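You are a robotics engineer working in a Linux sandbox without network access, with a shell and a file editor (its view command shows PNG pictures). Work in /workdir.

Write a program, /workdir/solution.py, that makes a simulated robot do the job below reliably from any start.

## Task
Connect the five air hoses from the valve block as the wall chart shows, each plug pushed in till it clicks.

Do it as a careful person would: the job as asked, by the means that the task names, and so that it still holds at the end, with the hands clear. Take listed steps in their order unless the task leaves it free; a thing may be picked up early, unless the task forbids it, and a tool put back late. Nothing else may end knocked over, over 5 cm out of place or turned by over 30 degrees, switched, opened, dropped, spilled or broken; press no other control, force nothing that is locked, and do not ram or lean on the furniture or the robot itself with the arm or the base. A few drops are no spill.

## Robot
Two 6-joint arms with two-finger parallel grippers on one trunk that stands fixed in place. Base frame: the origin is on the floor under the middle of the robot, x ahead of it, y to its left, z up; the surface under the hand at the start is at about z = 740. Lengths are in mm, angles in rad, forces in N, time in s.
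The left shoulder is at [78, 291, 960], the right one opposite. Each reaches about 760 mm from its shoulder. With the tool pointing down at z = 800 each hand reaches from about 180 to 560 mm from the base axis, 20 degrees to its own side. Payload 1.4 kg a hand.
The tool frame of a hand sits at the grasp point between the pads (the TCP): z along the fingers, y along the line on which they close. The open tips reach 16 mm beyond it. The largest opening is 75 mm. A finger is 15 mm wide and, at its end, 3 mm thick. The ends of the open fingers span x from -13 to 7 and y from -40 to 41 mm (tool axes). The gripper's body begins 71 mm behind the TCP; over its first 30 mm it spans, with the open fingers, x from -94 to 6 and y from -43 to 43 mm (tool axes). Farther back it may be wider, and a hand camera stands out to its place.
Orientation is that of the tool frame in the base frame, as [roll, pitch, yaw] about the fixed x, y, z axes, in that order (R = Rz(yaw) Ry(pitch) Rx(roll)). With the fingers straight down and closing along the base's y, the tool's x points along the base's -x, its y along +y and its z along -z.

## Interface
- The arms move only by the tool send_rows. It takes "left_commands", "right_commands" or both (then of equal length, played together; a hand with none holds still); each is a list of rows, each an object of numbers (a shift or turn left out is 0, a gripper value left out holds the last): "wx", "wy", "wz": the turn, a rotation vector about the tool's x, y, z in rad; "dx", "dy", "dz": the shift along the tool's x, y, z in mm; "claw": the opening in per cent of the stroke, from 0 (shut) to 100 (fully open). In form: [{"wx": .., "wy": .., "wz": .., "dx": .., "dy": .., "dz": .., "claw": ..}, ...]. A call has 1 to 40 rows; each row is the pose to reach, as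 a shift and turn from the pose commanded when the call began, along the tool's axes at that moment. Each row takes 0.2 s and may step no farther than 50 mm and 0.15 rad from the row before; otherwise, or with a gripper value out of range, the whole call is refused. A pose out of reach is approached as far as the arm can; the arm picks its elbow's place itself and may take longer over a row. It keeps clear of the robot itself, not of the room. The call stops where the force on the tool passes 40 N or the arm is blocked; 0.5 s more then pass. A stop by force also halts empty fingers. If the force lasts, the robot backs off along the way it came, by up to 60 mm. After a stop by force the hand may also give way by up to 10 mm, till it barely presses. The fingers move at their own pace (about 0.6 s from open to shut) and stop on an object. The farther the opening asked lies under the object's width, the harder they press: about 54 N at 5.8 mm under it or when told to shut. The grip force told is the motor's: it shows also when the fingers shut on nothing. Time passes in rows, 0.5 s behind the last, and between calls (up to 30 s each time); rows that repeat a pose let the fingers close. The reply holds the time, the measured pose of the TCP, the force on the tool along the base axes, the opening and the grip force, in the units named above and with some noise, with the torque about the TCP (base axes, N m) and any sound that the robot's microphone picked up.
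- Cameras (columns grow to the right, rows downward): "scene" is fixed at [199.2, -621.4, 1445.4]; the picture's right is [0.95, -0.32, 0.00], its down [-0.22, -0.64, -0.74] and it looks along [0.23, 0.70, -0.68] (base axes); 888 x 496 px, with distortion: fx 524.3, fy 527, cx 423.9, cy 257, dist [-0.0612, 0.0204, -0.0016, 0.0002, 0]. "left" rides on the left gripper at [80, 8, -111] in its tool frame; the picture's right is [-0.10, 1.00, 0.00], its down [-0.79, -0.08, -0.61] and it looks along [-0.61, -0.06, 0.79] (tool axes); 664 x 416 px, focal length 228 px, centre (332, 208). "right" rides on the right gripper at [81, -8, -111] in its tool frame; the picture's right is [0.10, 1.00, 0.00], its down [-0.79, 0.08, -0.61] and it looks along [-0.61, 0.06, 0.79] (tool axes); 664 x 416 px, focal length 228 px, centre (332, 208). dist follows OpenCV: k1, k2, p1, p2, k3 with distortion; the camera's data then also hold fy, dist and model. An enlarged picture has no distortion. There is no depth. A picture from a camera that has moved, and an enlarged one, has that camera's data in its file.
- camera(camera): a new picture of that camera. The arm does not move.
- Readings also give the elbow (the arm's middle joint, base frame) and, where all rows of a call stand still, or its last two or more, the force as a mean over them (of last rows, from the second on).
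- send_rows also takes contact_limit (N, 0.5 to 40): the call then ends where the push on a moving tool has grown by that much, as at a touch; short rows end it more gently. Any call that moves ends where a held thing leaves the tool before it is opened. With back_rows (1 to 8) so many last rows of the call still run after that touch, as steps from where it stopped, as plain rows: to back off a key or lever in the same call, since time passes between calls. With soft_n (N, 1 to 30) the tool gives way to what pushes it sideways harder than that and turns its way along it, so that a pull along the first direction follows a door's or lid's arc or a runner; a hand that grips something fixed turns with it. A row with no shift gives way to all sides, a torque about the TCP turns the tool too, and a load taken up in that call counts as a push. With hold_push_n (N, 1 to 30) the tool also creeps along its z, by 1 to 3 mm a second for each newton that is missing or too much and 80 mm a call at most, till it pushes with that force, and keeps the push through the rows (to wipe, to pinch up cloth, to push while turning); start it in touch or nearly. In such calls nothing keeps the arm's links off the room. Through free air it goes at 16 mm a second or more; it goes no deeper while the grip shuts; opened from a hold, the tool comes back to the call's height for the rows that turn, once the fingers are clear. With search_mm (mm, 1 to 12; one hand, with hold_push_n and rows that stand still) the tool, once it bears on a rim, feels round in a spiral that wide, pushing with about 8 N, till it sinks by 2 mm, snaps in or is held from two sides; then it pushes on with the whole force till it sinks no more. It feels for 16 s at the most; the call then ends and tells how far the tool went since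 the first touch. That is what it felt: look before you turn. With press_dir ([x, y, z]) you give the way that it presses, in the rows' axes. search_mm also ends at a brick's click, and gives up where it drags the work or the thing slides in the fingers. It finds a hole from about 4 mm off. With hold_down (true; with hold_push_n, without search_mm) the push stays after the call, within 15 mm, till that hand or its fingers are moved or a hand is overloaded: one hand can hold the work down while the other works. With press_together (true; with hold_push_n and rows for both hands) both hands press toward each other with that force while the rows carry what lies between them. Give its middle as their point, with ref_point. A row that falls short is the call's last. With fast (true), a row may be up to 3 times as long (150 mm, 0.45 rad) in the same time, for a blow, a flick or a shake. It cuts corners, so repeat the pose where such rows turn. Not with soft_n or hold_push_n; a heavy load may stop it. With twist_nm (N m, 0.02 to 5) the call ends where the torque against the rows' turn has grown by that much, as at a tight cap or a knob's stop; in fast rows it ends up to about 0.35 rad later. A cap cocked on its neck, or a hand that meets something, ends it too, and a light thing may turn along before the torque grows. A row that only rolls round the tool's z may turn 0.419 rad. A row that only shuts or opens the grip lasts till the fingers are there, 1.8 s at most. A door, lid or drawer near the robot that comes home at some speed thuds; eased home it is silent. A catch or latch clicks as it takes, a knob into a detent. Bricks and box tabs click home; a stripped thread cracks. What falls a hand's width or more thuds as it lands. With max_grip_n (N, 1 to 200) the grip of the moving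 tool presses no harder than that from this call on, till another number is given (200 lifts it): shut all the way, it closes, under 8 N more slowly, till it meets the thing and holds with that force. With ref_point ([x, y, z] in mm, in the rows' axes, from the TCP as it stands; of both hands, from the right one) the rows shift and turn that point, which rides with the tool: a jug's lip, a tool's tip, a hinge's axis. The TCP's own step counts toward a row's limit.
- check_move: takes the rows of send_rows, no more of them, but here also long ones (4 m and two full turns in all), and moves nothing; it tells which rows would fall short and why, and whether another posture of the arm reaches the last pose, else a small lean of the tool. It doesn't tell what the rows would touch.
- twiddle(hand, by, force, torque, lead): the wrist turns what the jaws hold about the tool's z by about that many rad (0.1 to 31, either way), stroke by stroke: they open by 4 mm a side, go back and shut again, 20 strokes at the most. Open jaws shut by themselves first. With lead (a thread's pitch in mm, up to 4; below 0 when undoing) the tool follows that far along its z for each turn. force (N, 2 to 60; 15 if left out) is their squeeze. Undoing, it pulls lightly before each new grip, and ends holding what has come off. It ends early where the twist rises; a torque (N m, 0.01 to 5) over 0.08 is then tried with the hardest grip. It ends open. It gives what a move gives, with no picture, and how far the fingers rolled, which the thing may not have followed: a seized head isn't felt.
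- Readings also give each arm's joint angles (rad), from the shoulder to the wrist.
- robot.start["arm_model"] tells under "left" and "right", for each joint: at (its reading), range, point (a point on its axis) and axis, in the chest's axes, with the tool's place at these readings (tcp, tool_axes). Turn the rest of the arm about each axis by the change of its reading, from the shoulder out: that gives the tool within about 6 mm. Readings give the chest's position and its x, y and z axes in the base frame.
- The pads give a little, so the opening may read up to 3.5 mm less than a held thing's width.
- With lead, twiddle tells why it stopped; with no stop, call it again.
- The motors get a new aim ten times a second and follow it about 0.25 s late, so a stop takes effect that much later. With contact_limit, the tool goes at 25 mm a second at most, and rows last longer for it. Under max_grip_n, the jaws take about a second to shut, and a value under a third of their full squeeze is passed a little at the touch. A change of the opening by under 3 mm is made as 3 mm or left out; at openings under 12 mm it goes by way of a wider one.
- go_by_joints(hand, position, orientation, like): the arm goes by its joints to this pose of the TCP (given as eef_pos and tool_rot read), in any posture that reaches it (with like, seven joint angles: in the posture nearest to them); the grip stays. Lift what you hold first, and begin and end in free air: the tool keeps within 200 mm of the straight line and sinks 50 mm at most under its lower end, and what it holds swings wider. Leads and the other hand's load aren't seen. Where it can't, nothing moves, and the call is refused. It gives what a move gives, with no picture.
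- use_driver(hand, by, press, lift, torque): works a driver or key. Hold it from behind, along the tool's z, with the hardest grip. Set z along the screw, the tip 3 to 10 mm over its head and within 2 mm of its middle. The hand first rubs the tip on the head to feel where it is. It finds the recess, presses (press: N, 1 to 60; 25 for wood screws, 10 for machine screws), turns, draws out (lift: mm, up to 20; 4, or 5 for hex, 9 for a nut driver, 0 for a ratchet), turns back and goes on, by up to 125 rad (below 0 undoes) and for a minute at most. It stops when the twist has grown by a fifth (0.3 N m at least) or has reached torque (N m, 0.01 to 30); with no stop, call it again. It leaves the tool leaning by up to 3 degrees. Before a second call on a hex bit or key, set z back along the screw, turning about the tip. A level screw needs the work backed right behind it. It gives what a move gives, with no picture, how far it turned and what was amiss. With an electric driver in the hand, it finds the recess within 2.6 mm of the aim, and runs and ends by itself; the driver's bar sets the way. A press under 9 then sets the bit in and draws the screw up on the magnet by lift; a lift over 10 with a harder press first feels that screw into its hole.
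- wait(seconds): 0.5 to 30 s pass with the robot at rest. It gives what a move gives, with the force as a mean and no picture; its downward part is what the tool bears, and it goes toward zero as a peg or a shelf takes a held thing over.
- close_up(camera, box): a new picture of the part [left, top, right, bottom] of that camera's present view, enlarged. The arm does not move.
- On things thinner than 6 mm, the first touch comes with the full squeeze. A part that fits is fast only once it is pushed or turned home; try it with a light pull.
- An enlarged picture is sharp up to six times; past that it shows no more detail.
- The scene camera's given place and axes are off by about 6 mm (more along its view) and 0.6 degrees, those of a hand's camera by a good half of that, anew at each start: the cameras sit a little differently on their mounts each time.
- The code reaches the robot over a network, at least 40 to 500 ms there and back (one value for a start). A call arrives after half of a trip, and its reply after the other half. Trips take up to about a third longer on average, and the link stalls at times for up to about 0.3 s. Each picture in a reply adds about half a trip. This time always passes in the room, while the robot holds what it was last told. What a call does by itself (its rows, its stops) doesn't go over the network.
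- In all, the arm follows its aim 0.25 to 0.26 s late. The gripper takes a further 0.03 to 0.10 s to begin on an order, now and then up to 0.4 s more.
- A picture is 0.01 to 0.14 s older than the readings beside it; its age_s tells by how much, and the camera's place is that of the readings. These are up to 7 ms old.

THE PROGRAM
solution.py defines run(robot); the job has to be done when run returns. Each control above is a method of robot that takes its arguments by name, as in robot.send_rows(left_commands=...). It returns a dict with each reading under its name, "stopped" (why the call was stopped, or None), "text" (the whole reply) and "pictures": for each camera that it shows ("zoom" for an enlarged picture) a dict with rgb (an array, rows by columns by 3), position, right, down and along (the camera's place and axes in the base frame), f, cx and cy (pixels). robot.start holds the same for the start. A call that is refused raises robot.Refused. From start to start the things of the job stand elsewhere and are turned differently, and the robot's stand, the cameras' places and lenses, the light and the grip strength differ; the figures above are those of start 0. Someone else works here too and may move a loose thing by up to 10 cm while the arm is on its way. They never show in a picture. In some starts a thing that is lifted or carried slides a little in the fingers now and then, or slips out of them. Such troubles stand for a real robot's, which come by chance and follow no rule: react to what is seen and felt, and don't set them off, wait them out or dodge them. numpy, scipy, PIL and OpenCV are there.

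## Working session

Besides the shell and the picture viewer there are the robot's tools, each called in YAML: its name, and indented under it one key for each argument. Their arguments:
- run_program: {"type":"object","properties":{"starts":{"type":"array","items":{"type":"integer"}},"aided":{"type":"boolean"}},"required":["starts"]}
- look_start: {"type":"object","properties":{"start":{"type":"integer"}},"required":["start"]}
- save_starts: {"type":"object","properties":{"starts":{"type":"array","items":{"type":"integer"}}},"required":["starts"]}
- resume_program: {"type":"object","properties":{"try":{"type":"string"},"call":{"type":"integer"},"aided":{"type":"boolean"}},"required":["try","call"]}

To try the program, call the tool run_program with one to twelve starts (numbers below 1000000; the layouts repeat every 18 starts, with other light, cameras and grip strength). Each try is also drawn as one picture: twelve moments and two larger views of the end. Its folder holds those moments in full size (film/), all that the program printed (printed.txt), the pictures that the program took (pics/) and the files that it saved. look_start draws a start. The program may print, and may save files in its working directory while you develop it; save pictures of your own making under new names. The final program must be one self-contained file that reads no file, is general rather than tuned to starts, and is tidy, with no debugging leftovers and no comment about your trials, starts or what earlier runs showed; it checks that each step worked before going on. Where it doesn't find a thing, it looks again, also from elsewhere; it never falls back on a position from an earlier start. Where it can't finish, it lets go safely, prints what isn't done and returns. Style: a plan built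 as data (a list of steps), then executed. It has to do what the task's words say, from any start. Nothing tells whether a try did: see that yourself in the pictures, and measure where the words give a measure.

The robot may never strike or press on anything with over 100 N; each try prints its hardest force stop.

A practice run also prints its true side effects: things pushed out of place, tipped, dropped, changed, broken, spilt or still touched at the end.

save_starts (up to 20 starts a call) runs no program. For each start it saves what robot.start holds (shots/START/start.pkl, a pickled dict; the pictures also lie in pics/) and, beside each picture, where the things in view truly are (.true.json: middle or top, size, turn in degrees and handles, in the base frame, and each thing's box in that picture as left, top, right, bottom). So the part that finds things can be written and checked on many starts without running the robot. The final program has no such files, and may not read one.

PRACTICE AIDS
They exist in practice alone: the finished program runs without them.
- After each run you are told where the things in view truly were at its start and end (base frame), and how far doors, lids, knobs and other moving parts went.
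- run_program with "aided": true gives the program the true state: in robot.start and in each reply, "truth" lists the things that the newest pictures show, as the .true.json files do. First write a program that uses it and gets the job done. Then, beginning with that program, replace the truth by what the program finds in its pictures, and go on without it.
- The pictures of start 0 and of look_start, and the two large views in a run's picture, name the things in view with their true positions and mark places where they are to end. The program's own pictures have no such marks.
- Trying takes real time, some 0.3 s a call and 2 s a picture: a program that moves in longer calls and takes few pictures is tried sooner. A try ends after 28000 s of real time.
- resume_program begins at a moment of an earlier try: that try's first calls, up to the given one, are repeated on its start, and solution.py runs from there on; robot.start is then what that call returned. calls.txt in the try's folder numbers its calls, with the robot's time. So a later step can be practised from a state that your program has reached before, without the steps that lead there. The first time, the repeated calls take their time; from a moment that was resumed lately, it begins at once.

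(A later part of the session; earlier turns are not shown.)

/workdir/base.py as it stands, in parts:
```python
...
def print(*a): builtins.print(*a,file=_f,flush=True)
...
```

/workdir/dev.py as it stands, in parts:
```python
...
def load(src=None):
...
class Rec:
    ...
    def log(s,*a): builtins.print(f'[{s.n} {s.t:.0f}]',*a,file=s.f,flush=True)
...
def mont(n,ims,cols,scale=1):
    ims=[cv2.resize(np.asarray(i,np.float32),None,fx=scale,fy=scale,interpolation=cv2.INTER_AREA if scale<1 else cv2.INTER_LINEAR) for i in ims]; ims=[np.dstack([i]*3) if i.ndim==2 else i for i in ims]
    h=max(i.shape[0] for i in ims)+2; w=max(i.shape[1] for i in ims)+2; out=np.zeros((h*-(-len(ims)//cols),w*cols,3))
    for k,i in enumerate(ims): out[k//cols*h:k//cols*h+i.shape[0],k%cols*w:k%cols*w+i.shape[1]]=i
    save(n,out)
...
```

run_program:
  starts: [1016,1017,1018,1022,1023,1024,2006,2007,2008,2012,2013,2014]

```text
start 1016: the program ran to its end; ended at 1004 s after 755 calls; force stops 0; side effects: none; picture: runs/038_start1016/film.png
truly, at the start (base frame, mm): yellow air hose middle [434.0, -44.0, 743.0]; yellow hose plug middle [408.0, 180.0, 747.0], turned -175.0 degrees; yellow hose plug middle [454.0, -268.0, 747.0], turned 4.0 degrees; blue air hose middle [482.0, 115.0, 744.0]; blue hose plug middle [508.0, 338.0, 747.0], turned -11.0 degrees; blue hose plug middle [460.0, -106.0, 747.0], turned 168.0 degrees; green air hose middle [285.0, -1.0, 743.0]; green hose plug middle [300.0, 224.0, 747.0], turned 176.0 degrees; green hose plug middle [266.0, -226.0, 747.0], turned -4.0 degrees; red air hose middle [352.0, 88.0, 743.0]; red hose plug middle [363.0, 313.0, 747.0], turned 177.0 degrees; red hose plug middle [337.0, -137.0, 747.0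], turned -3.0 degrees; white air hose middle [459.0, 14.0, 746.0]; white hose plug middle [380.0, 187.0, 750.0], turned 77.0 degrees; white hose plug middle [432.0, -202.0, 747.0], turned 171.0 degrees
truly, at the end (base frame, mm): yellow air hose middle [457.0, 10.0, 753.0]; yellow hose plug middle [535.0, 122.0, 782.0], turned 90.0 degrees; yellow hose plug middle [535.0, -100.0, 782.0], turned -88.0 degrees; blue air hose middle [443.0, 199.0, 761.0]; blue hose plug middle [535.0, 350.0, 782.0], turned 91.0 degrees; blue hose plug middle [535.0, 86.0, 782.0], turned 89.0 degrees; green air hose middle [443.0, -101.0, 781.0]; green hose plug middle [535.0, 50.0, 782.0], turned 92.0 degrees; green hose plug middle [535.0, -256.0, 782.0], turned 91.0 degrees; red air hose middle [425.0, 115.0, 761.0]; red hose plug middle [535.0, 220.0, 782.0], turned 90.0 degrees; red hose plug middle [535.0, 14.0, 782.0], turned -69.0 degrees; white air hose middle [453.0, -73.0, 775.0]; white hose plug middle [535.0, -22.0, 782.0], turned -91.0 degrees; white hose plug middle [535.0, -178.0, 782.0], turned -89.0 degrees; scrap tray middle [455.0, -450.0, 751.0], turned -90.0 degrees
Setback: the blue plug is no longer where it was.
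Setback: the blue plug does not go into its socket.
Setback: the green plug has not clicked home.
All five hoses are connected as the chart shows.

start 1017: the program ran to its end; ended at 1086 s after 757 calls; force stops 0; side effects: none; picture: runs/038_start1017/film.png
truly, at the start (base frame, mm): yellow air hose middle [385.0, 190.0, 743.0]; yellow hose plug middle [362.0, 414.0, 747.0], turned -175.0 degrees; yellow hose plug middle [404.0, -35.0, 747.0], turned 5.0 degrees; blue air hose middle [495.0, -14.0, 743.0]; blue hose plug middle [474.0, 210.0, 747.0], turned 160.0 degrees; blue hose plug middle [511.0, -238.0, 747.0], turned 2.0 degrees; green air hose middle [385.0, -3.0, 744.0]; green hose plug middle [327.0, 214.0, 747.0], turned -169.0 degrees; green hose plug middle [436.0, -222.0, 747.0], turned 16.0 degrees; red air hose middle [346.0, 63.0, 743.0]; red hose plug middle [352.0, 287.0, 747.0], turned -179.0 degrees; red hose plug middle [332.0, -162.0, 747.0], turned -3.0 degrees; white air hose middle [441.0, 181.0, 746.0]; white hose plug middle [480.0, 374.0, 747.0], turned -177.0 degrees; white hose plug middle [275.0, 116.0, 747.0], turned -105.0 degrees
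truly, at the end (base frame, mm): yellow air hose middle [430.0, 65.0, 762.0]; yellow hose plug middle [535.0, 172.0, 782.0], turned 90.0 degrees; yellow hose plug middle [535.0, -50.0, 782.0], turned -89.0 degrees; blue air hose middle [499.0, 253.0, 763.0]; blue hose plug middle [535.0, 400.0, 782.0], turned 90.0 degrees; blue hose plug middle [535.0, 136.0, 782.0], turned 90.0 degrees; green air hose middle [447.0, -48.0, 771.0]; green hose plug middle [535.0, 100.0, 782.0], turned -90.0 degrees; green hose plug middle [535.0, -206.0, 782.0], turned 91.0 degrees; red air hose middle [425.0, 163.0, 761.0]; red hose plug middle [535.0, 270.0, 782.0], turned 85.0 degrees; red hose plug middle [535.0, 64.0, 782.0], turned -88.0 degrees; white air hose middle [450.0, -66.0, 763.0]; white hose plug middle [535.0, 28.0, 782.0], turned 90.0 degrees; white hose plug middle [535.0, -128.0, 782.0], turned -89.0 degrees; scrap tray middle [455.0, -400.0, 751.0], turned -90.0 degrees
Setback: the yellow plug has not clicked home.
All five hoses are connected as the chart shows.

start 1018: the program ran to its end; ended at 1111 s after 807 calls; force stops 0; side effects: none; picture: runs/038_start1018/film.png
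truly, at the start (base frame, mm): yellow air hose middle [392.0, 118.0, 743.0]; yellow hose plug middle [381.0, 344.0, 747.0], turned -178.0 degrees; yellow hose plug middle [398.0, -107.0, 747.0], turned 2.0 degrees; blue air hose middle [465.0, 83.0, 743.0]; blue hose plug middle [436.0, 306.0, 747.0], turned -174.0 degrees; blue hose plug middle [489.0, -140.0, 747.0], turned 38.0 degrees; green air hose middle [336.0, -77.0, 743.0]; green hose plug middle [306.0, 147.0, 747.0], turned -173.0 degrees; green hose plug middle [362.0, -301.0, 747.0], turned 7.0 degrees; red air hose middle [367.0, -10.0, 743.0]; red hose plug middle [339.0, 214.0, 747.0], turned -173.0 degrees; red hose plug middle [391.0, -234.0, 747.0], turned 7.0 degrees; white air hose middle [477.0, -31.0, 744.0]; white hose plug middle [437.0, 190.0, 747.0], turned -172.0 degrees; white hose plug middle [514.0, -252.0, 747.0], turned 10.0 degrees
truly, at the end (base frame, mm): yellow air hose middle [441.0, -19.0, 760.0]; yellow hose plug middle [535.0, 72.0, 782.0], turned 90.0 degrees; yellow hose plug middle [535.0, -150.0, 782.0], turned -90.0 degrees; blue air hose middle [453.0, 141.0, 758.0]; blue hose plug middle [535.0, 300.0, 782.0], turned -90.0 degrees; blue hose plug middle [535.0, 36.0, 782.0], turned -90.0 degrees; green air hose middle [444.0, -152.0, 770.0]; green hose plug middle [535.0, 0.0, 782.0], turned 93.0 degrees; green hose plug middle [535.0, -306.0, 782.0], turned 90.0 degrees; red air hose middle [426.0, 60.0, 763.0]; red hose plug middle [535.0, 170.0, 782.0], turned -68.0 degrees; red hose plug middle [535.0, -36.0, 782.0], turned -88.0 degrees; white air hose middle [453.0, -114.0, 765.0]; white hose plug middle [535.0, -71.0, 782.0], turned 89.0 degrees; white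 hose plug middle [536.0, -228.0, 782.0], turned 87.0 degrees; scrap tray middle [455.0, -500.0, 751.0], turned -90.0 degrees
Setback: the blue plug does not go into its socket.
Setback: something holds the right hand back.
Setback: something holds the right hand back.
Setback: something holds the right hand back.
All five hoses are connected as the chart shows.

start 1022: the program ran to its end; ended at 1103 s after 777 calls; force stops 0; side effects: none; picture: runs/038_start1022/film.png
truly, at the start (base frame, mm): yellow air hose middle [408.0, 179.0, 743.0]; yellow hose plug middle [463.0, 397.0, 747.0], turned 166.0 degrees; yellow hose plug middle [348.0, -38.0, 747.0], turned -15.0 degrees; blue air hose middle [373.0, 133.0, 746.0]; blue hose plug middle [352.0, 355.0, 747.0], turned 1.0 degrees; blue hose plug middle [419.0, -88.0, 747.0], turned -173.0 degrees; green air hose middle [268.0, 140.0, 743.0]; green hose plug middle [304.0, 363.0, 747.0], turned 167.0 degrees; green hose plug middle [231.0, -82.0, 747.0], turned -10.0 degrees; red air hose middle [283.0, 6.0, 743.0]; red hose plug middle [312.0, 229.0, 747.0], turned 168.0 degrees; red hose plug middle [260.0, -218.0, 747.0], turned -5.0 degrees; white air hose middle [366.0, 41.0, 745.0]; white hose plug middle [242.0, 45.0, 747.0], turned -37.0 degrees; white hose plug middle [369.0, -141.0, 747.0], turned -19.0 degrees
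truly, at the end (base frame, mm): yellow air hose middle [418.0, 32.0, 757.0]; yellow hose plug middle [485.0, 122.0, 782.0], turned 86.0 degrees; yellow hose plug middle [485.0, -100.0, 782.0], turned -91.0 degrees; blue air hose middle [414.0, 181.0, 760.0]; blue hose plug middle [485.0, 350.0, 782.0], turned -89.0 degrees; blue hose plug middle [485.0, 86.0, 782.0], turned -88.0 degrees; green air hose middle [398.0, -102.0, 762.0]; green hose plug middle [485.0, 50.0, 782.0], turned 28.0 degrees; green hose plug middle [485.0, -256.0, 782.0], turned 92.0 degrees; red air hose middle [375.0, 114.0, 761.0]; red hose plug middle [485.0, 220.0, 782.0], turned 88.0 degrees; red hose plug middle [485.0, 14.0, 782.0], turned 88.0 degrees; white air hose middle [437.0, -33.0, 763.0]; white hose plug middle [485.0, -22.0, 782.0], turned 91.0 degrees; white hose plug middle [485.0, -178.0, 782.0], turned 90.0 degrees; scrap tray middle [405.0, -450.0, 751.0], turned -90.0 degrees
Setback: the white plug does not stay where it can be taken.
All five hoses are connected as the chart shows.

start 1023: the program ran to its end; ended at 959 s after 682 calls; force stops 0; side effects: none; picture: runs/038_start1023/film.png
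truly, at the start (base frame, mm): yellow air hose middle [392.0, -23.0, 743.0]; yellow hose plug middle [399.0, 203.0, 747.0], turned 178.0 degrees; yellow hose plug middle [379.0, -248.0, 747.0], turned -3.0 degrees; blue air hose middle [462.0, 106.0, 744.0]; blue hose plug middle [435.0, 330.0, 747.0], turned -176.0 degrees; blue hose plug middle [485.0, -118.0, 747.0], turned 13.0 degrees; green air hose middle [304.0, 142.0, 743.0]; green hose plug middle [330.0, 366.0, 747.0], turned 173.0 degrees; green hose plug middle [273.0, -82.0, 747.0], turned -7.0 degrees; red air hose middle [479.0, -91.0, 743.0]; red hose plug middle [508.0, 132.0, 747.0], turned 172.0 degrees; red hose plug middle [445.0, -314.0, 747.0], turned -8.0 degrees; white air hose middle [460.0, 141.0, 743.0]; white hose plug middle [482.0, 365.0, 747.0], turned 175.0 degrees; white hose plug middle [436.0, -82.0, 747.0], turned -6.0 degrees
truly, at the end (base frame, mm): yellow air hose middle [427.0, 10.0, 760.0]; yellow hose plug middle [535.0, 122.0, 782.0], turned 93.0 degrees; yellow hose plug middle [535.0, -100.0, 782.0], turned 88.0 degrees; blue air hose middle [438.0, 207.0, 763.0]; blue hose plug middle [535.0, 350.0, 782.0], turned -87.0 degrees; blue hose plug middle [535.0, 86.0, 782.0], turned 96.0 degrees; green air hose middle [445.0, -102.0, 769.0]; green hose plug middle [535.0, 50.0, 782.0], turned 89.0 degrees; green hose plug middle [535.0, -256.0, 782.0], turned 91.0 degrees; red air hose middle [491.0, 77.0, 757.0]; red hose plug middle [535.0, 220.0, 782.0], turned -90.0 degrees; red hose plug middle [535.0, 14.0, 782.0], turned 89.0 degrees; white air hose middle [443.0, -71.0, 757.0]; white hose plug middle [535.0, -22.0, 782.0], turned 89.0 degrees; white hose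 plug middle [535.0, -178.0, 782.0], turned -91.0 degrees; scrap tray middle [455.0, -450.0, 751.0], turned -90.0 degrees
All five hoses are connected as the chart shows.

start 1024: the program ran to its end; ended at 1192 s after 827 calls; force stops 1, the hardest at 40 N; side effects: none; picture: runs/038_start1024/film.png
truly, at the start (base frame, mm): yellow air hose middle [353.0, 22.0, 743.0]; yellow hose plug middle [346.0, 248.0, 747.0], turned -179.0 degrees; yellow hose plug middle [355.0, -203.0, 747.0], turned 1.0 degrees; blue air hose middle [393.0, -1.0, 743.0]; blue hose plug middle [389.0, 224.0, 747.0], turned -180.0 degrees; blue hose plug middle [392.0, -227.0, 747.0], turned 0.0 degrees; green air hose middle [204.0, -59.0, 743.0]; green hose plug middle [192.0, 167.0, 747.0], turned -177.0 degrees; green hose plug middle [212.0, -284.0, 747.0], turned 2.0 degrees; red air hose middle [235.0, -183.0, 743.0]; red hose plug middle [189.0, 38.0, 747.0], turned -178.0 degrees; red hose plug middle [278.0, -404.0, 747.0], turned 12.0 degrees; white air hose middle [331.0, -115.0, 743.0]; white hose plug middle [337.0, 105.0, 747.0], turned -9.0 degrees; white hose plug middle [416.0, -309.0, 747.0], turned -133.0 degrees; scrap tray middle [355.0, -600.0, 751.0], turned -90.0 degrees
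truly, at the end (base frame, mm): yellow air hose middle [359.0, -129.0, 767.0]; yellow hose plug middle [435.0, -28.0, 782.0], turned 90.0 degrees; yellow hose plug middle [435.0, -250.0, 782.0], turned -90.0 degrees; blue air hose middle [340.0, 55.0, 759.0]; blue hose plug middle [435.0, 200.0, 782.0], turned 90.0 degrees; blue hose plug middle [435.0, -64.0, 782.0], turned 86.0 degrees; green air hose middle [345.0, -251.0, 772.0]; green hose plug middle [435.0, -100.0, 782.0], turned 93.0 degrees; green hose plug middle [435.0, -406.0, 782.0], turned -95.0 degrees; red air hose middle [330.0, -44.0, 765.0]; red hose plug middle [435.0, 70.0, 782.0], turned -90.0 degrees; red hose plug middle [435.0, -136.0, 782.0], turned 91.0 degrees; white air hose middle [320.0, -248.0, 761.0]; white hose plug middle [435.0, -172.0, 782.0], turned 89.0 degrees; white hose plug middle [435.0, -328.0, 782.0], turned 90.0 degrees; scrap tray middle [355.0, -600.0, 751.0], turned -90.0 degrees
Setback: the right arm stopped in row 1 (right hand): the force on the tool passed its limit at 40 N (the readings are from after the stop); the commanded pose is now the measured one.
All five hoses are connected as the chart shows.

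start 2006: the program ran to its end; ended at 867 s after 669 calls; force stops 0; side effects: none; picture: runs/038_start2006/film.png
truly, at the start (base frame, mm): yellow air hose middle [434.0, -44.0, 743.0]; yellow hose plug middle [408.0, 180.0, 747.0], turned -175.0 degrees; yellow hose plug middle [454.0, -268.0, 747.0], turned 4.0 degrees; blue air hose middle [482.0, 116.0, 744.0]; blue hose plug middle [508.0, 338.0, 747.0], turned -11.0 degrees; blue hose plug middle [460.0, -106.0, 747.0], turned 168.0 degrees; green air hose middle [285.0, -1.0, 743.0]; green hose plug middle [300.0, 224.0, 747.0], turned 176.0 degrees; green hose plug middle [266.0, -226.0, 747.0], turned -4.0 degrees; red air hose middle [352.0, 88.0, 743.0]; red hose plug middle [363.0, 313.0, 747.0], turned 177.0 degrees; red hose plug middle [337.0, -137.0, 747.0], turned -3.0 degrees; white air hose middle [459.0, 14.0, 746.0]; white hose plug middle [380.0, 187.0, 750.0], turned 77.0 degrees; white hose plug middle [432.0, -202.0, 747.0], turned 171.0 degrees
truly, at the end (base frame, mm): yellow air hose middle [431.0, -4.0, 763.0]; yellow hose plug middle [535.0, 122.0, 782.0], turned 90.0 degrees; yellow hose plug middle [536.0, -100.0, 782.0], turned 90.0 degrees; blue air hose middle [491.0, 171.0, 776.0]; blue hose plug middle [534.0, 349.0, 782.0], turned -88.0 degrees; blue hose plug middle [535.0, 86.0, 782.0], turned -89.0 degrees; green air hose middle [444.0, -102.0, 772.0]; green hose plug middle [535.0, 50.0, 782.0], turned 92.0 degrees; green hose plug middle [536.0, -256.0, 782.0], turned 91.0 degrees; red air hose middle [425.0, 115.0, 762.0]; red hose plug middle [535.0, 220.0, 782.0], turned 90.0 degrees; red hose plug middle [535.0, 14.0, 782.0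], turned 83.0 degrees; white air hose middle [457.0, -52.0, 758.0]; white hose plug middle [535.0, -21.0, 782.0], turned -92.0 degrees; white hose plug middle [535.0, -178.0, 782.0], turned -90.0 degrees; scrap tray middle [455.0, -450.0, 751.0], turned -90.0 degrees
Setback: the fingers have missed the blue plug.
Setback: the fingers have missed the white plug.
All five hoses are connected as the chart shows.

start 2007: the program ran to its end; ended at 1046 s after 680 calls; force stops 0; side effects: none; picture: runs/038_start2007/film.png
truly, at the start (base frame, mm): yellow air hose middle [385.0, 190.0, 743.0]; yellow hose plug middle [362.0, 414.0, 747.0], turned -175.0 degrees; yellow hose plug middle [404.0, -35.0, 747.0], turned 5.0 degrees; blue air hose middle [495.0, -14.0, 743.0]; blue hose plug middle [474.0, 210.0, 747.0], turned 160.0 degrees; blue hose plug middle [511.0, -238.0, 747.0], turned 2.0 degrees; green air hose middle [385.0, -3.0, 744.0]; green hose plug middle [327.0, 214.0, 747.0], turned -169.0 degrees; green hose plug middle [436.0, -222.0, 747.0], turned 16.0 degrees; red air hose middle [346.0, 63.0, 743.0]; red hose plug middle [352.0, 287.0, 747.0], turned -179.0 degrees; red hose plug middle [332.0, -162.0, 747.0], turned -3.0 degrees; white air hose middle [441.0, 181.0, 746.0]; white hose plug middle [480.0, 374.0, 747.0], turned -177.0 degrees; white hose plug middle [275.0, 116.0, 747.0], turned -105.0 degrees
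truly, at the end (base frame, mm): yellow air hose middle [433.0, 65.0, 758.0]; yellow hose plug middle [535.0, 172.0, 782.0], turned 90.0 degrees; yellow hose plug middle [536.0, -50.0, 782.0], turned -90.0 degrees; blue air hose middle [507.0, 238.0, 765.0]; blue hose plug middle [535.0, 400.0, 782.0], turned -89.0 degrees; blue hose plug middle [535.0, 136.0, 782.0], turned 90.0 degrees; green air hose middle [447.0, -52.0, 763.0]; green hose plug middle [535.0, 100.0, 782.0], turned -90.0 degrees; green hose plug middle [535.0, -206.0, 782.0], turned 89.0 degrees; red air hose middle [425.0, 165.0, 761.0]; red hose plug middle [535.0, 270.0, 782.0], turned 89.0 degrees; red hose plug middle [535.0, 64.0, 782.0], turned 87.0 degrees; white air hose middle [460.0, -69.0, 768.0]; white hose plug middle [535.0, 28.0, 782.0], turned 90.0 degrees; white hose plug middle [535.0, -128.0, 782.0], turned -90.0 degrees; scrap tray middle [455.0, -400.0, 751.0], turned -90.0 degrees
All five hoses are connected as the chart shows.

start 2008: the program ran to its end; ended at 886 s after 667 calls; force stops 0; side effects: none; picture: runs/038_start2008/film.png
truly, at the start (base frame, mm): yellow air hose middle [392.0, 118.0, 743.0]; yellow hose plug middle [381.0, 344.0, 747.0], turned -178.0 degrees; yellow hose plug middle [398.0, -107.0, 747.0], turned 2.0 degrees; blue air hose middle [465.0, 83.0, 743.0]; blue hose plug middle [436.0, 306.0, 747.0], turned -174.0 degrees; blue hose plug middle [489.0, -140.0, 747.0], turned 38.0 degrees; green air hose middle [336.0, -77.0, 743.0]; green hose plug middle [306.0, 147.0, 747.0], turned -173.0 degrees; green hose plug middle [362.0, -301.0, 747.0], turned 7.0 degrees; red air hose middle [367.0, -10.0,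 743.0]; red hose plug middle [339.0, 214.0, 747.0], turned -173.0 degrees; red hose plug middle [391.0, -234.0, 747.0], turned 7.0 degrees; white air hose middle [477.0, -31.0, 744.0]; white hose plug middle [437.0, 190.0, 747.0], turned -172.0 degrees; white hose plug middle [514.0, -252.0, 747.0], turned 10.0 degrees; copper nozzle middle [425.0, -690.0, 875.0], turned -90.0 degrees
truly, at the end (base frame, mm): yellow air hose middle [450.0, -13.0, 759.0]; yellow hose plug middle [535.0, 72.0, 782.0], turned 88.0 degrees; yellow hose plug middle [534.0, -150.0, 782.0], turned -89.0 degrees; blue air hose middle [445.0, 151.0, 759.0]; blue hose plug middle [535.0, 300.0, 782.0], turned -89.0 degrees; blue hose plug middle [535.0, 36.0, 782.0], turned -90.0 degrees; green air hose middle [445.0, -152.0, 767.0]; green hose plug middle [535.0, 0.0, 782.0], turned 92.0 degrees; green hose plug middle [535.0, -306.0, 782.0], turned 89.0 degrees; red air hose middle [427.0, 59.0, 759.0]; red hose plug middle [535.0, 170.0, 782.0], turned 93.0 degrees; red hose plug middle [535.0, -36.0, 782.0], turned 83.0 degrees; white air hose middle [422.0, -145.0, 759.0]; white hose plug middle [535.0, -72.0, 782.0], turned 92.0 degrees; white hose plug middle [535.0, -228.0, 782.0], turned 85.0 degrees; scrap tray middle [455.0, -500.0, 751.0], turned -90.0 degrees
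truly, parts that move: brown mailer right inner wall turns from 90 (shut) to 0 (open) degrees: 0 at the start, 0 to 0 on the way, 0 at the end
Setback: the blue plug cannot be pushed as it lies in the fingers.
Setback: something holds the right hand back.
Setback: the yellow plug cannot be pushed as it lies in the fingers.
All five hoses are connected as the chart shows.

start 2012: the program ran to its end; ended at 1126 s after 701 calls; force stops 0; side effects: none; picture: runs/038_start2012/film.png
truly, at the start (base frame, mm): yellow air hose middle [408.0, 179.0, 743.0]; yellow hose plug middle [463.0, 397.0, 747.0], turned 166.0 degrees; yellow hose plug middle [348.0, -38.0, 747.0], turned -15.0 degrees; blue air hose middle [373.0, 133.0, 746.0]; blue hose plug middle [352.0, 355.0, 747.0], turned 1.0 degrees; blue hose plug middle [419.0, -88.0, 747.0], turned -173.0 degrees; green air hose middle [268.0, 140.0, 743.0]; green hose plug middle [304.0, 363.0, 747.0], turned 167.0 degrees; green hose plug middle [231.0, -82.0, 747.0], turned -10.0 degrees; red air hose middle [283.0, 6.0, 743.0]; red hose plug middle [312.0, 229.0, 747.0], turned 168.0 degrees; red hose plug middle [260.0, -218.0, 747.0], turned -5.0 degrees; white air hose middle [366.0, 41.0, 745.0]; white hose plug middle [242.0, 45.0, 747.0], turned -37.0 degrees; white hose plug middle [369.0, -141.0, 747.0], turned -19.0 degrees
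truly, at the end (base frame, mm): yellow air hose middle [391.0, 29.0, 761.0]; yellow hose plug middle [485.0, 122.0, 782.0], turned 90.0 degrees; yellow hose plug middle [485.0, -100.0, 782.0], turned -90.0 degrees; blue air hose middle [404.0, 183.0, 762.0]; blue hose plug middle [485.0, 350.0, 782.0], turned -88.0 degrees; blue hose plug middle [485.0, 86.0, 782.0], turned -88.0 degrees; green air hose middle [399.0, -101.0, 762.0]; green hose plug middle [485.0, 50.0, 782.0], turned -89.0 degrees; green hose plug middle [485.0, -256.0, 782.0], turned -94.0 degrees; red air hose middle [376.0, 115.0, 759.0]; red hose plug middle [485.0, 220.0, 782.0], turned -90.0 degrees; red hose plug middle [485.0, 14.0, 782.0], turned 93.0 degrees; white air hose middle [432.0, -32.0, 767.0]; white hose plug middle [485.0, -22.0, 782.0], turned 90.0 degrees; white hose plug middle [485.0, -178.0, 782.0], turned 87.0 degrees; scrap tray middle [405.0, -450.0, 751.0], turned -90.0 degrees
Setback: the white plug lies askew in the fingers.
All five hoses are connected as the chart shows.

start 2013: the program ran to its end; ended at 869 s after 670 calls; force stops 0; side effects: none; picture: runs/038_start2013/film.png
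truly, at the start (base frame, mm): yellow air hose middle [392.0, -23.0, 743.0]; yellow hose plug middle [399.0, 202.0, 747.0], turned 178.0 degrees; yellow hose plug middle [379.0, -248.0, 747.0], turned -3.0 degrees; blue air hose middle [462.0, 106.0, 744.0]; blue hose plug middle [435.0, 330.0, 747.0], turned -176.0 degrees; blue hose plug middle [485.0, -118.0, 747.0], turned 13.0 degrees; green air hose middle [304.0, 142.0, 743.0]; green hose plug middle [330.0, 366.0, 747.0], turned 173.0 degrees; green hose plug middle [273.0, -82.0, 747.0], turned -7.0 degrees; red air hose middle [479.0, -91.0, 743.0]; red hose plug middle [508.0, 132.0, 747.0], turned 172.0 degrees; red hose plug middle [445.0, -314.0, 747.0], turned -8.0 degrees; white air hose middle [460.0, 141.0, 743.0]; white hose plug middle [482.0, 365.0, 747.0], turned 175.0 degrees; white hose plug middle [436.0, -82.0, 747.0], turned -6.0 degrees; copper nozzle middle [425.0, -640.0, 875.0], turned -90.0 degrees
truly, at the end (base frame, mm): yellow air hose middle [427.0, 9.0, 762.0]; yellow hose plug middle [535.0, 122.0, 782.0], turned 87.0 degrees; yellow hose plug middle [535.0, -100.0, 782.0], turned 88.0 degrees; blue air hose middle [438.0, 203.0, 764.0]; blue hose plug middle [535.0, 349.0, 782.0], turned 91.0 degrees; blue hose plug middle [535.0, 86.0, 782.0], turned 94.0 degrees; green air hose middle [445.0, -103.0, 770.0]; green hose plug middle [535.0, 50.0, 782.0], turned 92.0 degrees; green hose plug middle [535.0, -256.0, 782.0], turned -91.0 degrees; red air hose middle [491.0, 77.0, 757.0]; red hose plug middle [535.0, 220.0, 782.0], turned -90.0 degrees; red hose plug middle [535.0, 14.0, 782.0], turned 90.0 degrees; white air hose middle [436.0, -74.0, 757.0]; white hose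 plug middle [535.0, -22.0, 782.0], turned 87.0 degrees; white hose plug middle [535.0, -178.0, 782.0], turned -95.0 degrees; scrap tray middle [455.0, -450.0, 751.0], turned -90.0 degrees
All five hoses are connected as the chart shows.

start 2014: the program ran to its end; ended at 1143 s after 851 calls; force stops 0; side effects: none; picture: runs/038_start2014/film.png
truly, at the start (base frame, mm): yellow air hose middle [353.0, 22.0, 743.0]; yellow hose plug middle [346.0, 248.0, 747.0], turned -179.0 degrees; yellow hose plug middle [355.0, -203.0, 747.0], turned 1.0 degrees; blue air hose middle [393.0, -1.0, 743.0]; blue hose plug middle [389.0, 224.0, 747.0], turned -180.0 degrees; blue hose plug middle [392.0, -227.0, 747.0], turned 0.0 degrees; green air hose middle [204.0, -59.0, 743.0]; green hose plug middle [192.0, 167.0, 747.0], turned -177.0 degrees; green hose plug middle [212.0, -284.0, 747.0], turned 2.0 degrees; red air hose middle [235.0, -183.0, 743.0]; red hose plug middle [189.0, 38.0, 747.0], turned -178.0 degrees; red hose plug middle [278.0, -404.0, 747.0], turned 12.0 degrees; white air hose middle [331.0, -115.0, 743.0]; white hose plug middle [337.0, 105.0, 747.0], turned -9.0 degrees; white hose plug middle [416.0, -309.0, 747.0], turned -133.0 degrees
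truly, at the end (base frame, mm): yellow air hose middle [340.0, -113.0, 768.0]; yellow hose plug middle [435.0, -28.0, 782.0], turned 90.0 degrees; yellow hose plug middle [435.0, -250.0, 782.0], turned 89.0 degrees; blue air hose middle [336.0, 66.0, 760.0]; blue hose plug middle [435.0, 200.0, 782.0], turned 92.0 degrees; blue hose plug middle [435.0, -64.0, 782.0], turned -87.0 degrees; green air hose middle [383.0, -258.0, 778.0]; green hose plug middle [435.0, -100.0, 782.0], turned -89.0 degrees; green hose plug middle [435.0, -406.0, 782.0], turned -88.0 degrees; red air hose middle [326.0, -40.0, 759.0]; red hose plug middle [435.0, 70.0, 782.0], turned 90.0 degrees; red hose plug middle [435.0, -136.0, 782.0], turned 88.0 degrees; white air hose middle [373.0, -246.0, 769.0]; white hose plug middle [435.0, -172.0, 782.0], turned 91.0 degrees; white hose plug middle [435.0, -328.0, 782.0], turned 90.0 degrees; scrap tray middle [355.0, -600.0, 751.0], turned -90.0 degrees
All five hoses are connected as the chart shows.
```

View /workdir/runs/037_start1015/film.png

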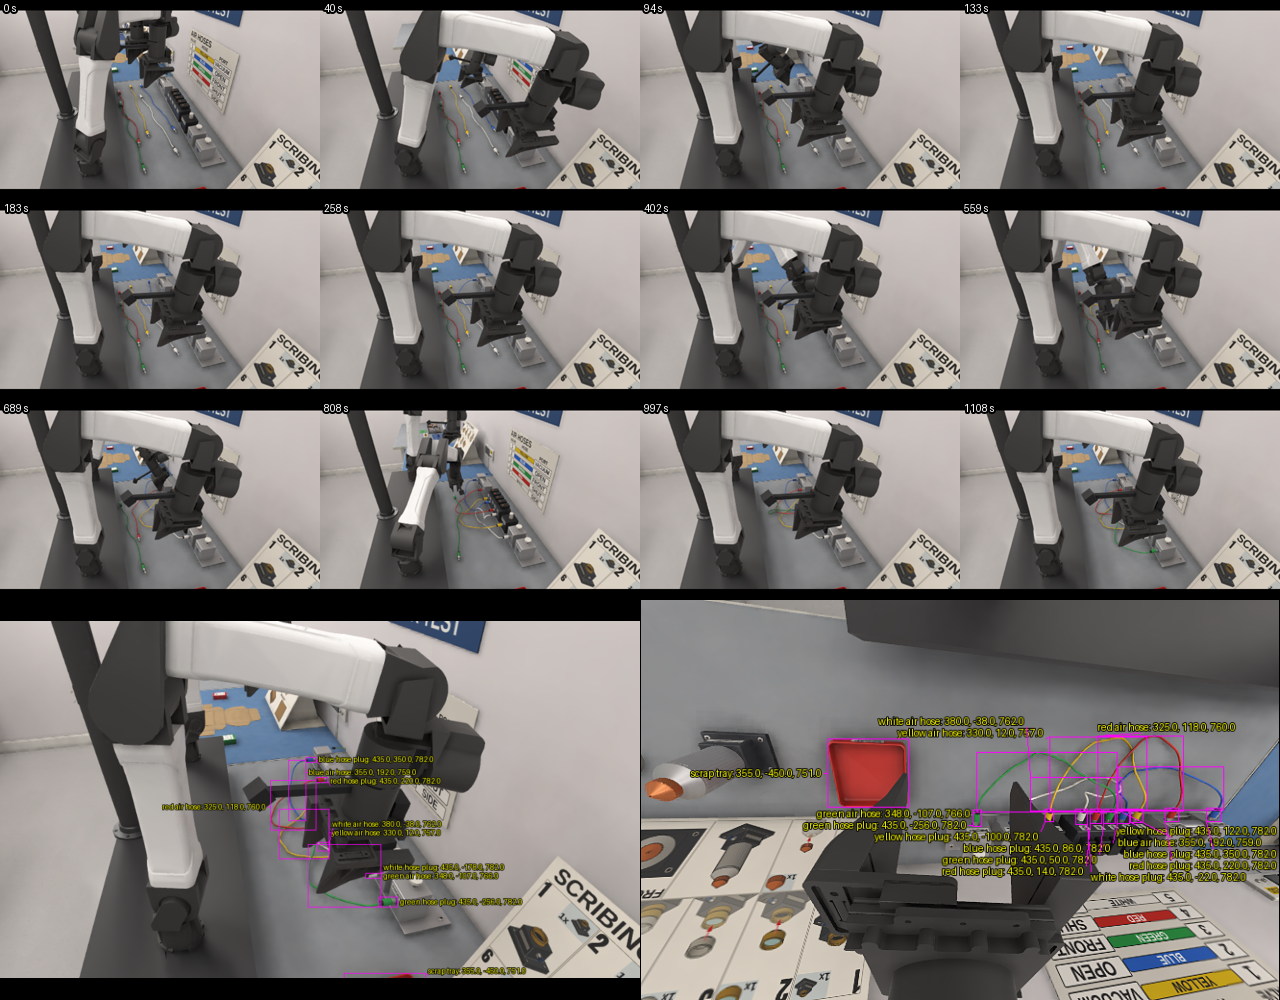

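```bash
cd /workdir; grep -vE "^[0-9]+ [0-9.]+ s (send_rows|camera|close_up)$" runs/038_start1024/calls.txt | head; ls runs/038_start2008/pics | wc -l; ls runs/038_start2008/pics | tail -30 | tr '\n' ' '; echo; tail -48 runs/038_start2008/calls.txt | awk '{printf "%s:%s ", $1, substr($4,1,2)}'; echo; tail -75 runs/038_start2006/calls.txt | awk '{printf "%s:%s ", $1, substr($4,1,2)}'; echo; f=$(ls runs/038_start2008/pics/*.json | tail -1); cat $f | head -c 700
```

```text
524 733.6 s go_by_joints
600 846.6 s go_by_joints
556
686_zoom.json 686_zoom.png 688_zoom.json 688_zoom.png 690_zoom.json 690_zoom.png 692_zoom.json 692_zoom.png 699_zoom.json 699_zoom.png 701_zoom.json 701_zoom.png 703_zoom.json 703_zoom.png 705_zoom.json 705_zoom.png 707_zoom.json 707_zoom.png 711_zoom.json 711_zoom.png 713_zoom.json 713_zoom.png 715_zoom.json 715_zoom.png 717_zoom.json 717_zoom.png 719_zoom.json 719_zoom.png 721_zoom.json 721_zoom.png 
620:se 621:se 622:cl 623:se 624:se 625:se 626:se 627:se 628:se 629:se 630:se 631:se 632:cl 633:se 634:cl 635:se 636:cl 637:se 638:cl 639:se 640:se 641:se 642:se 643:se 644:se 645:cl 646:se 647:cl 648:se 649:cl 650:se 651:cl 652:se 653:cl 654:se 655:se 656:cl 657:se 658:cl 659:se 660:cl 661:se 662:cl 663:se 664:cl 665:se 666:cl 667:se 
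595:se 596:cl 597:se 598:cl 599:se 600:cl 601:se 602:cl 603:se 604:se 605:se 606:se 607:se 608:ca 609:ca 610:cl 611:se 612:cl 613:se 614:cl 615:se 616:se 617:se 618:se 619:cl 620:se 621:se 622:cl 623:se 624:se 625:se 626:se 627:se 628:se 629:se 630:se 631:se 632:se 633:se 634:cl 635:se 636:cl 637:se 638:cl 639:se 640:se 641:se 642:se 643:se 644:se 645:cl 646:se 647:cl 648:se 649:cl 650:se 651:cl 652:se 653:cl 654:se 655:cl 656:se 657:se 658:cl 659:se 660:cl 661:se 662:cl 663:se 664:cl 665:se 666:cl 667:se 668:cl 669:se 
{"position": [427.4, -314.1, 993.2], "right": [-0.1252, 0.9921, -0.0128], "down": [0.7784, 0.1062, 0.6188], "along": [0.6152, 0.0675, -0.7855], "f": 1361.0, "cx": 370.9, "cy": 534.0, "age_s": 0.043}
```

```bash
cd /workdir && cat > cv_.py <<'E'
from dev import *
ims=[]
for run in sys.argv[1:]:
    for f in sorted(glob.glob(f'runs/{run}/pics/*_zoom.png'))[-11:]:
        im=cv2.imread(f)[...,::-1]; h,w=im.shape[:2]; c=np.ascontiguousarray(im[:,w//2-140:w//2+140]); c=cv2.resize(c,None,fx=.5,fy=.5,interpolation=cv2.INTER_AREA)
        cv2.putText(c,f[-12:-9],(2,14),0,.5,(255,255,0)); ims.append(c)
mont('v/t.png',ims,11)
E
python cv_.py 038_start2006 038_start2008; sed -n 505,526p runs/038_start1024/calls.txt | awk '{printf "%s:%s:%s ", $1,$2, substr($4,1,2)}'; echo; sed -n 580,602p runs/038_start1024/calls.txt | awk '{printf "%s:%s:%s ", $1,$2, substr($4,1,2)}'; echo; grep -h "GAP" runs/03[456]*/log.txt | awk '{print $NF}' | grep -v inf | python -c "
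import sys,numpy as np; a=np.array([float(x) for x in sys.stdin]); print(len(a),(a==0).sum(),np.percentile(a,[1,10,50,90,97,100]))"
```

```text
505:702.1:se 506:703.1:se 507:704.2:se 508:705.3:se 509:706.1:se 510:707.6:se 511:709.1:se 512:710.4:se 513:711.4:se 514:711.5:cl 515:715.0:se 516:715.1:cl 517:719.0:se 518:719.2:cl 519:724.0:se 520:726.5:se 521:727.5:se 522:729.0:se 523:732.7:se 524:733.6:go 525:733.8:cl 526:734.0:cl 
580:818.4:se 581:818.5:cl 582:820.7:se 583:820.9:cl 584:822.9:se 585:823.7:se 586:824.6:se 587:825.5:se 588:827.8:se 589:828.8:se 590:829.0:cl 591:831.0:se 592:832.1:se 593:834.4:se 594:835.7:se 595:835.8:cl 596:837.7:se 597:838.8:se 598:840.3:se 599:845.7:se 600:846.6:go 601:846.7:ca 602:847.2:ca 
492 12 [-0.47   -0.289  -0.03    0.26    0.6762  1.43  ]
```

View /workdir/v/t.png

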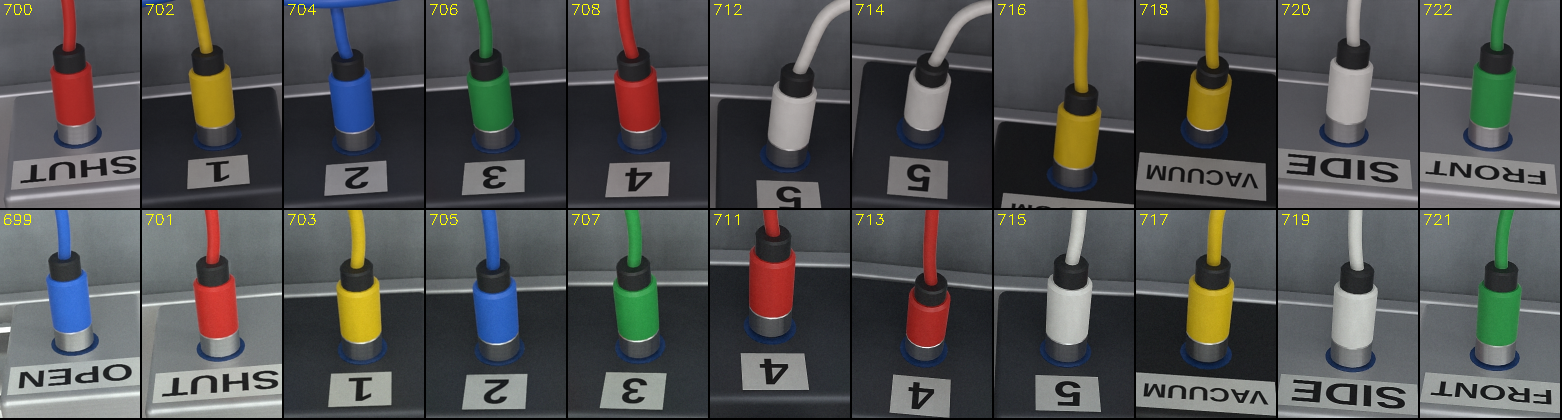

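```bash
cd /workdir && cat > t29.py <<'E'
import glob,re,numpy as np
rows=[]
for f in sorted(glob.glob('runs/03[456]*/log.txt')):
    P=[];D={};seen=set()
    for l in open(f):
        m=re.search(r'\] +push (-?[\d.]+) depth (-?[\d.]+) (.*)',l)
        if m: P.append((float(m[1]),float(m[2]),m[3]))
        m=re.search(r'DONE (\w+) (\d)',l)
        if m and len(P)>1: D[m[1]+m[2]]=P[-2:]
        m=re.search(r'GAP (\w+) (\d) (-?[\d.]+)',l)
        if m and m[1]+m[2] in D and m[1]+m[2] not in seen:
            k=m[1]+m[2]; seen.add(k); a,b=D[k]; rows.append((float(m[3]),a[1]-b[1],a[0],b[0],'snap' in a[2],f[5:-8],k))
rows.sort(reverse=True)
for r in rows[:20]: print('gap %.2f back %.1f'%r[:2],*r[2:])
a=np.array([r[:5] for r in rows],float); print(len(a),'back all',np.percentile(a[:,1],[10,50,90]),'corr',np.corrcoef(a[:,0],a[:,1])[0,1],'no snap',(a[:,4]==0).sum())
E
python t29.py; python - <<'E'
from dev import *
import json
run='runs/038_start1024'; calls=[l.split() for l in open(run+'/calls.txt')]
fs=sorted(glob.glob(run+'/pics/*.png')); print(len(fs),sum(c[3] in('camera','close_up') for c in calls),fs[:4])
pc=[int(c[0]) for c in calls if c[3] in('camera','close_up')]; fs=fs[-len(pc):]
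ims=[]
for n,f in zip(pc,fs):
    if n in(514,516,518,583,590,595):
        im=cv2.resize(cv2.imread(f)[...,::-1],None,fx=.6,fy=.6,interpolation=cv2.INTER_AREA); cv2.putText(im,str(n),(2,14),0,.5,(255,255,0)); ims.append(im); print(n,json.load(open(f[:-3]+'json'))['position'])
mont('v/t.png',ims,3)
E
```

```text
gap 1.43 back 0.2 21.5 -9.0 True 034_start45 green4
gap 1.32 back 1.2 21.5 -9.0 True 036_start47 green9
gap 1.24 back -0.1 21.5 -9.0 True 035_start63 white8
gap 1.04 back 0.7 23.0 -9.0 True 035_start34 green9
gap 0.92 back 0.0 23.0 -9.0 True 034_start44 white8
gap 0.90 back 0.2 21.5 -9.0 True 034_start46 white8
gap 0.90 back -0.1 21.5 -9.0 True 036_start80 white8
gap 0.89 back 1.0 21.5 -9.0 True 035_start36 green4
gap 0.85 back -0.2 21.5 -9.0 True 035_start62 blue0
gap 0.82 back 1.6 21.5 -9.0 True 035_start62 white6
gap 0.82 back 1.0 23.0 -9.0 True 036_start81 blue3
gap 0.75 back 0.4 21.5 -9.0 True 034_start46 white6
gap 0.61 back 0.1 21.5 -9.0 True 036_start47 yellow7
gap 0.54 back 0.6 21.5 -9.0 True 035_start58 white6
gap 0.53 back 1.2 21.5 -9.0 True 035_start58 white8
gap 0.43 back 0.4 21.5 -9.0 True 034_start20 blue3
gap 0.42 back -0.1 21.5 -9.0 True 034_start20 white8
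gap 0.41 back 2.1 21.5 -9.0 True 036_start41 yellow7
gap 0.40 back 0.2 21.5 -9.0 True 036_start57 blue0
gap 0.39 back 0.4 21.5 -9.0 True 034_start40 yellow7
359 back all [-0.4   0.    0.62] corr 0.1991848628858868 no snap 0
319 316 ['runs/038_start1024/pics/000_left.png', 'runs/038_start1024/pics/000_right.png', 'runs/038_start1024/pics/000_scene.png', 'runs/038_start1024/pics/005_left.png']
514 [268.3, -340.2, 844.0]
516 [279.6, -338.9, 846.8]
518 [284.0, -338.8, 845.0]
583 [248.2, -87.9, 843.6]
590 [238.6, -91.0, 812.3]
595 [231.7, -98.6, 810.9]
```

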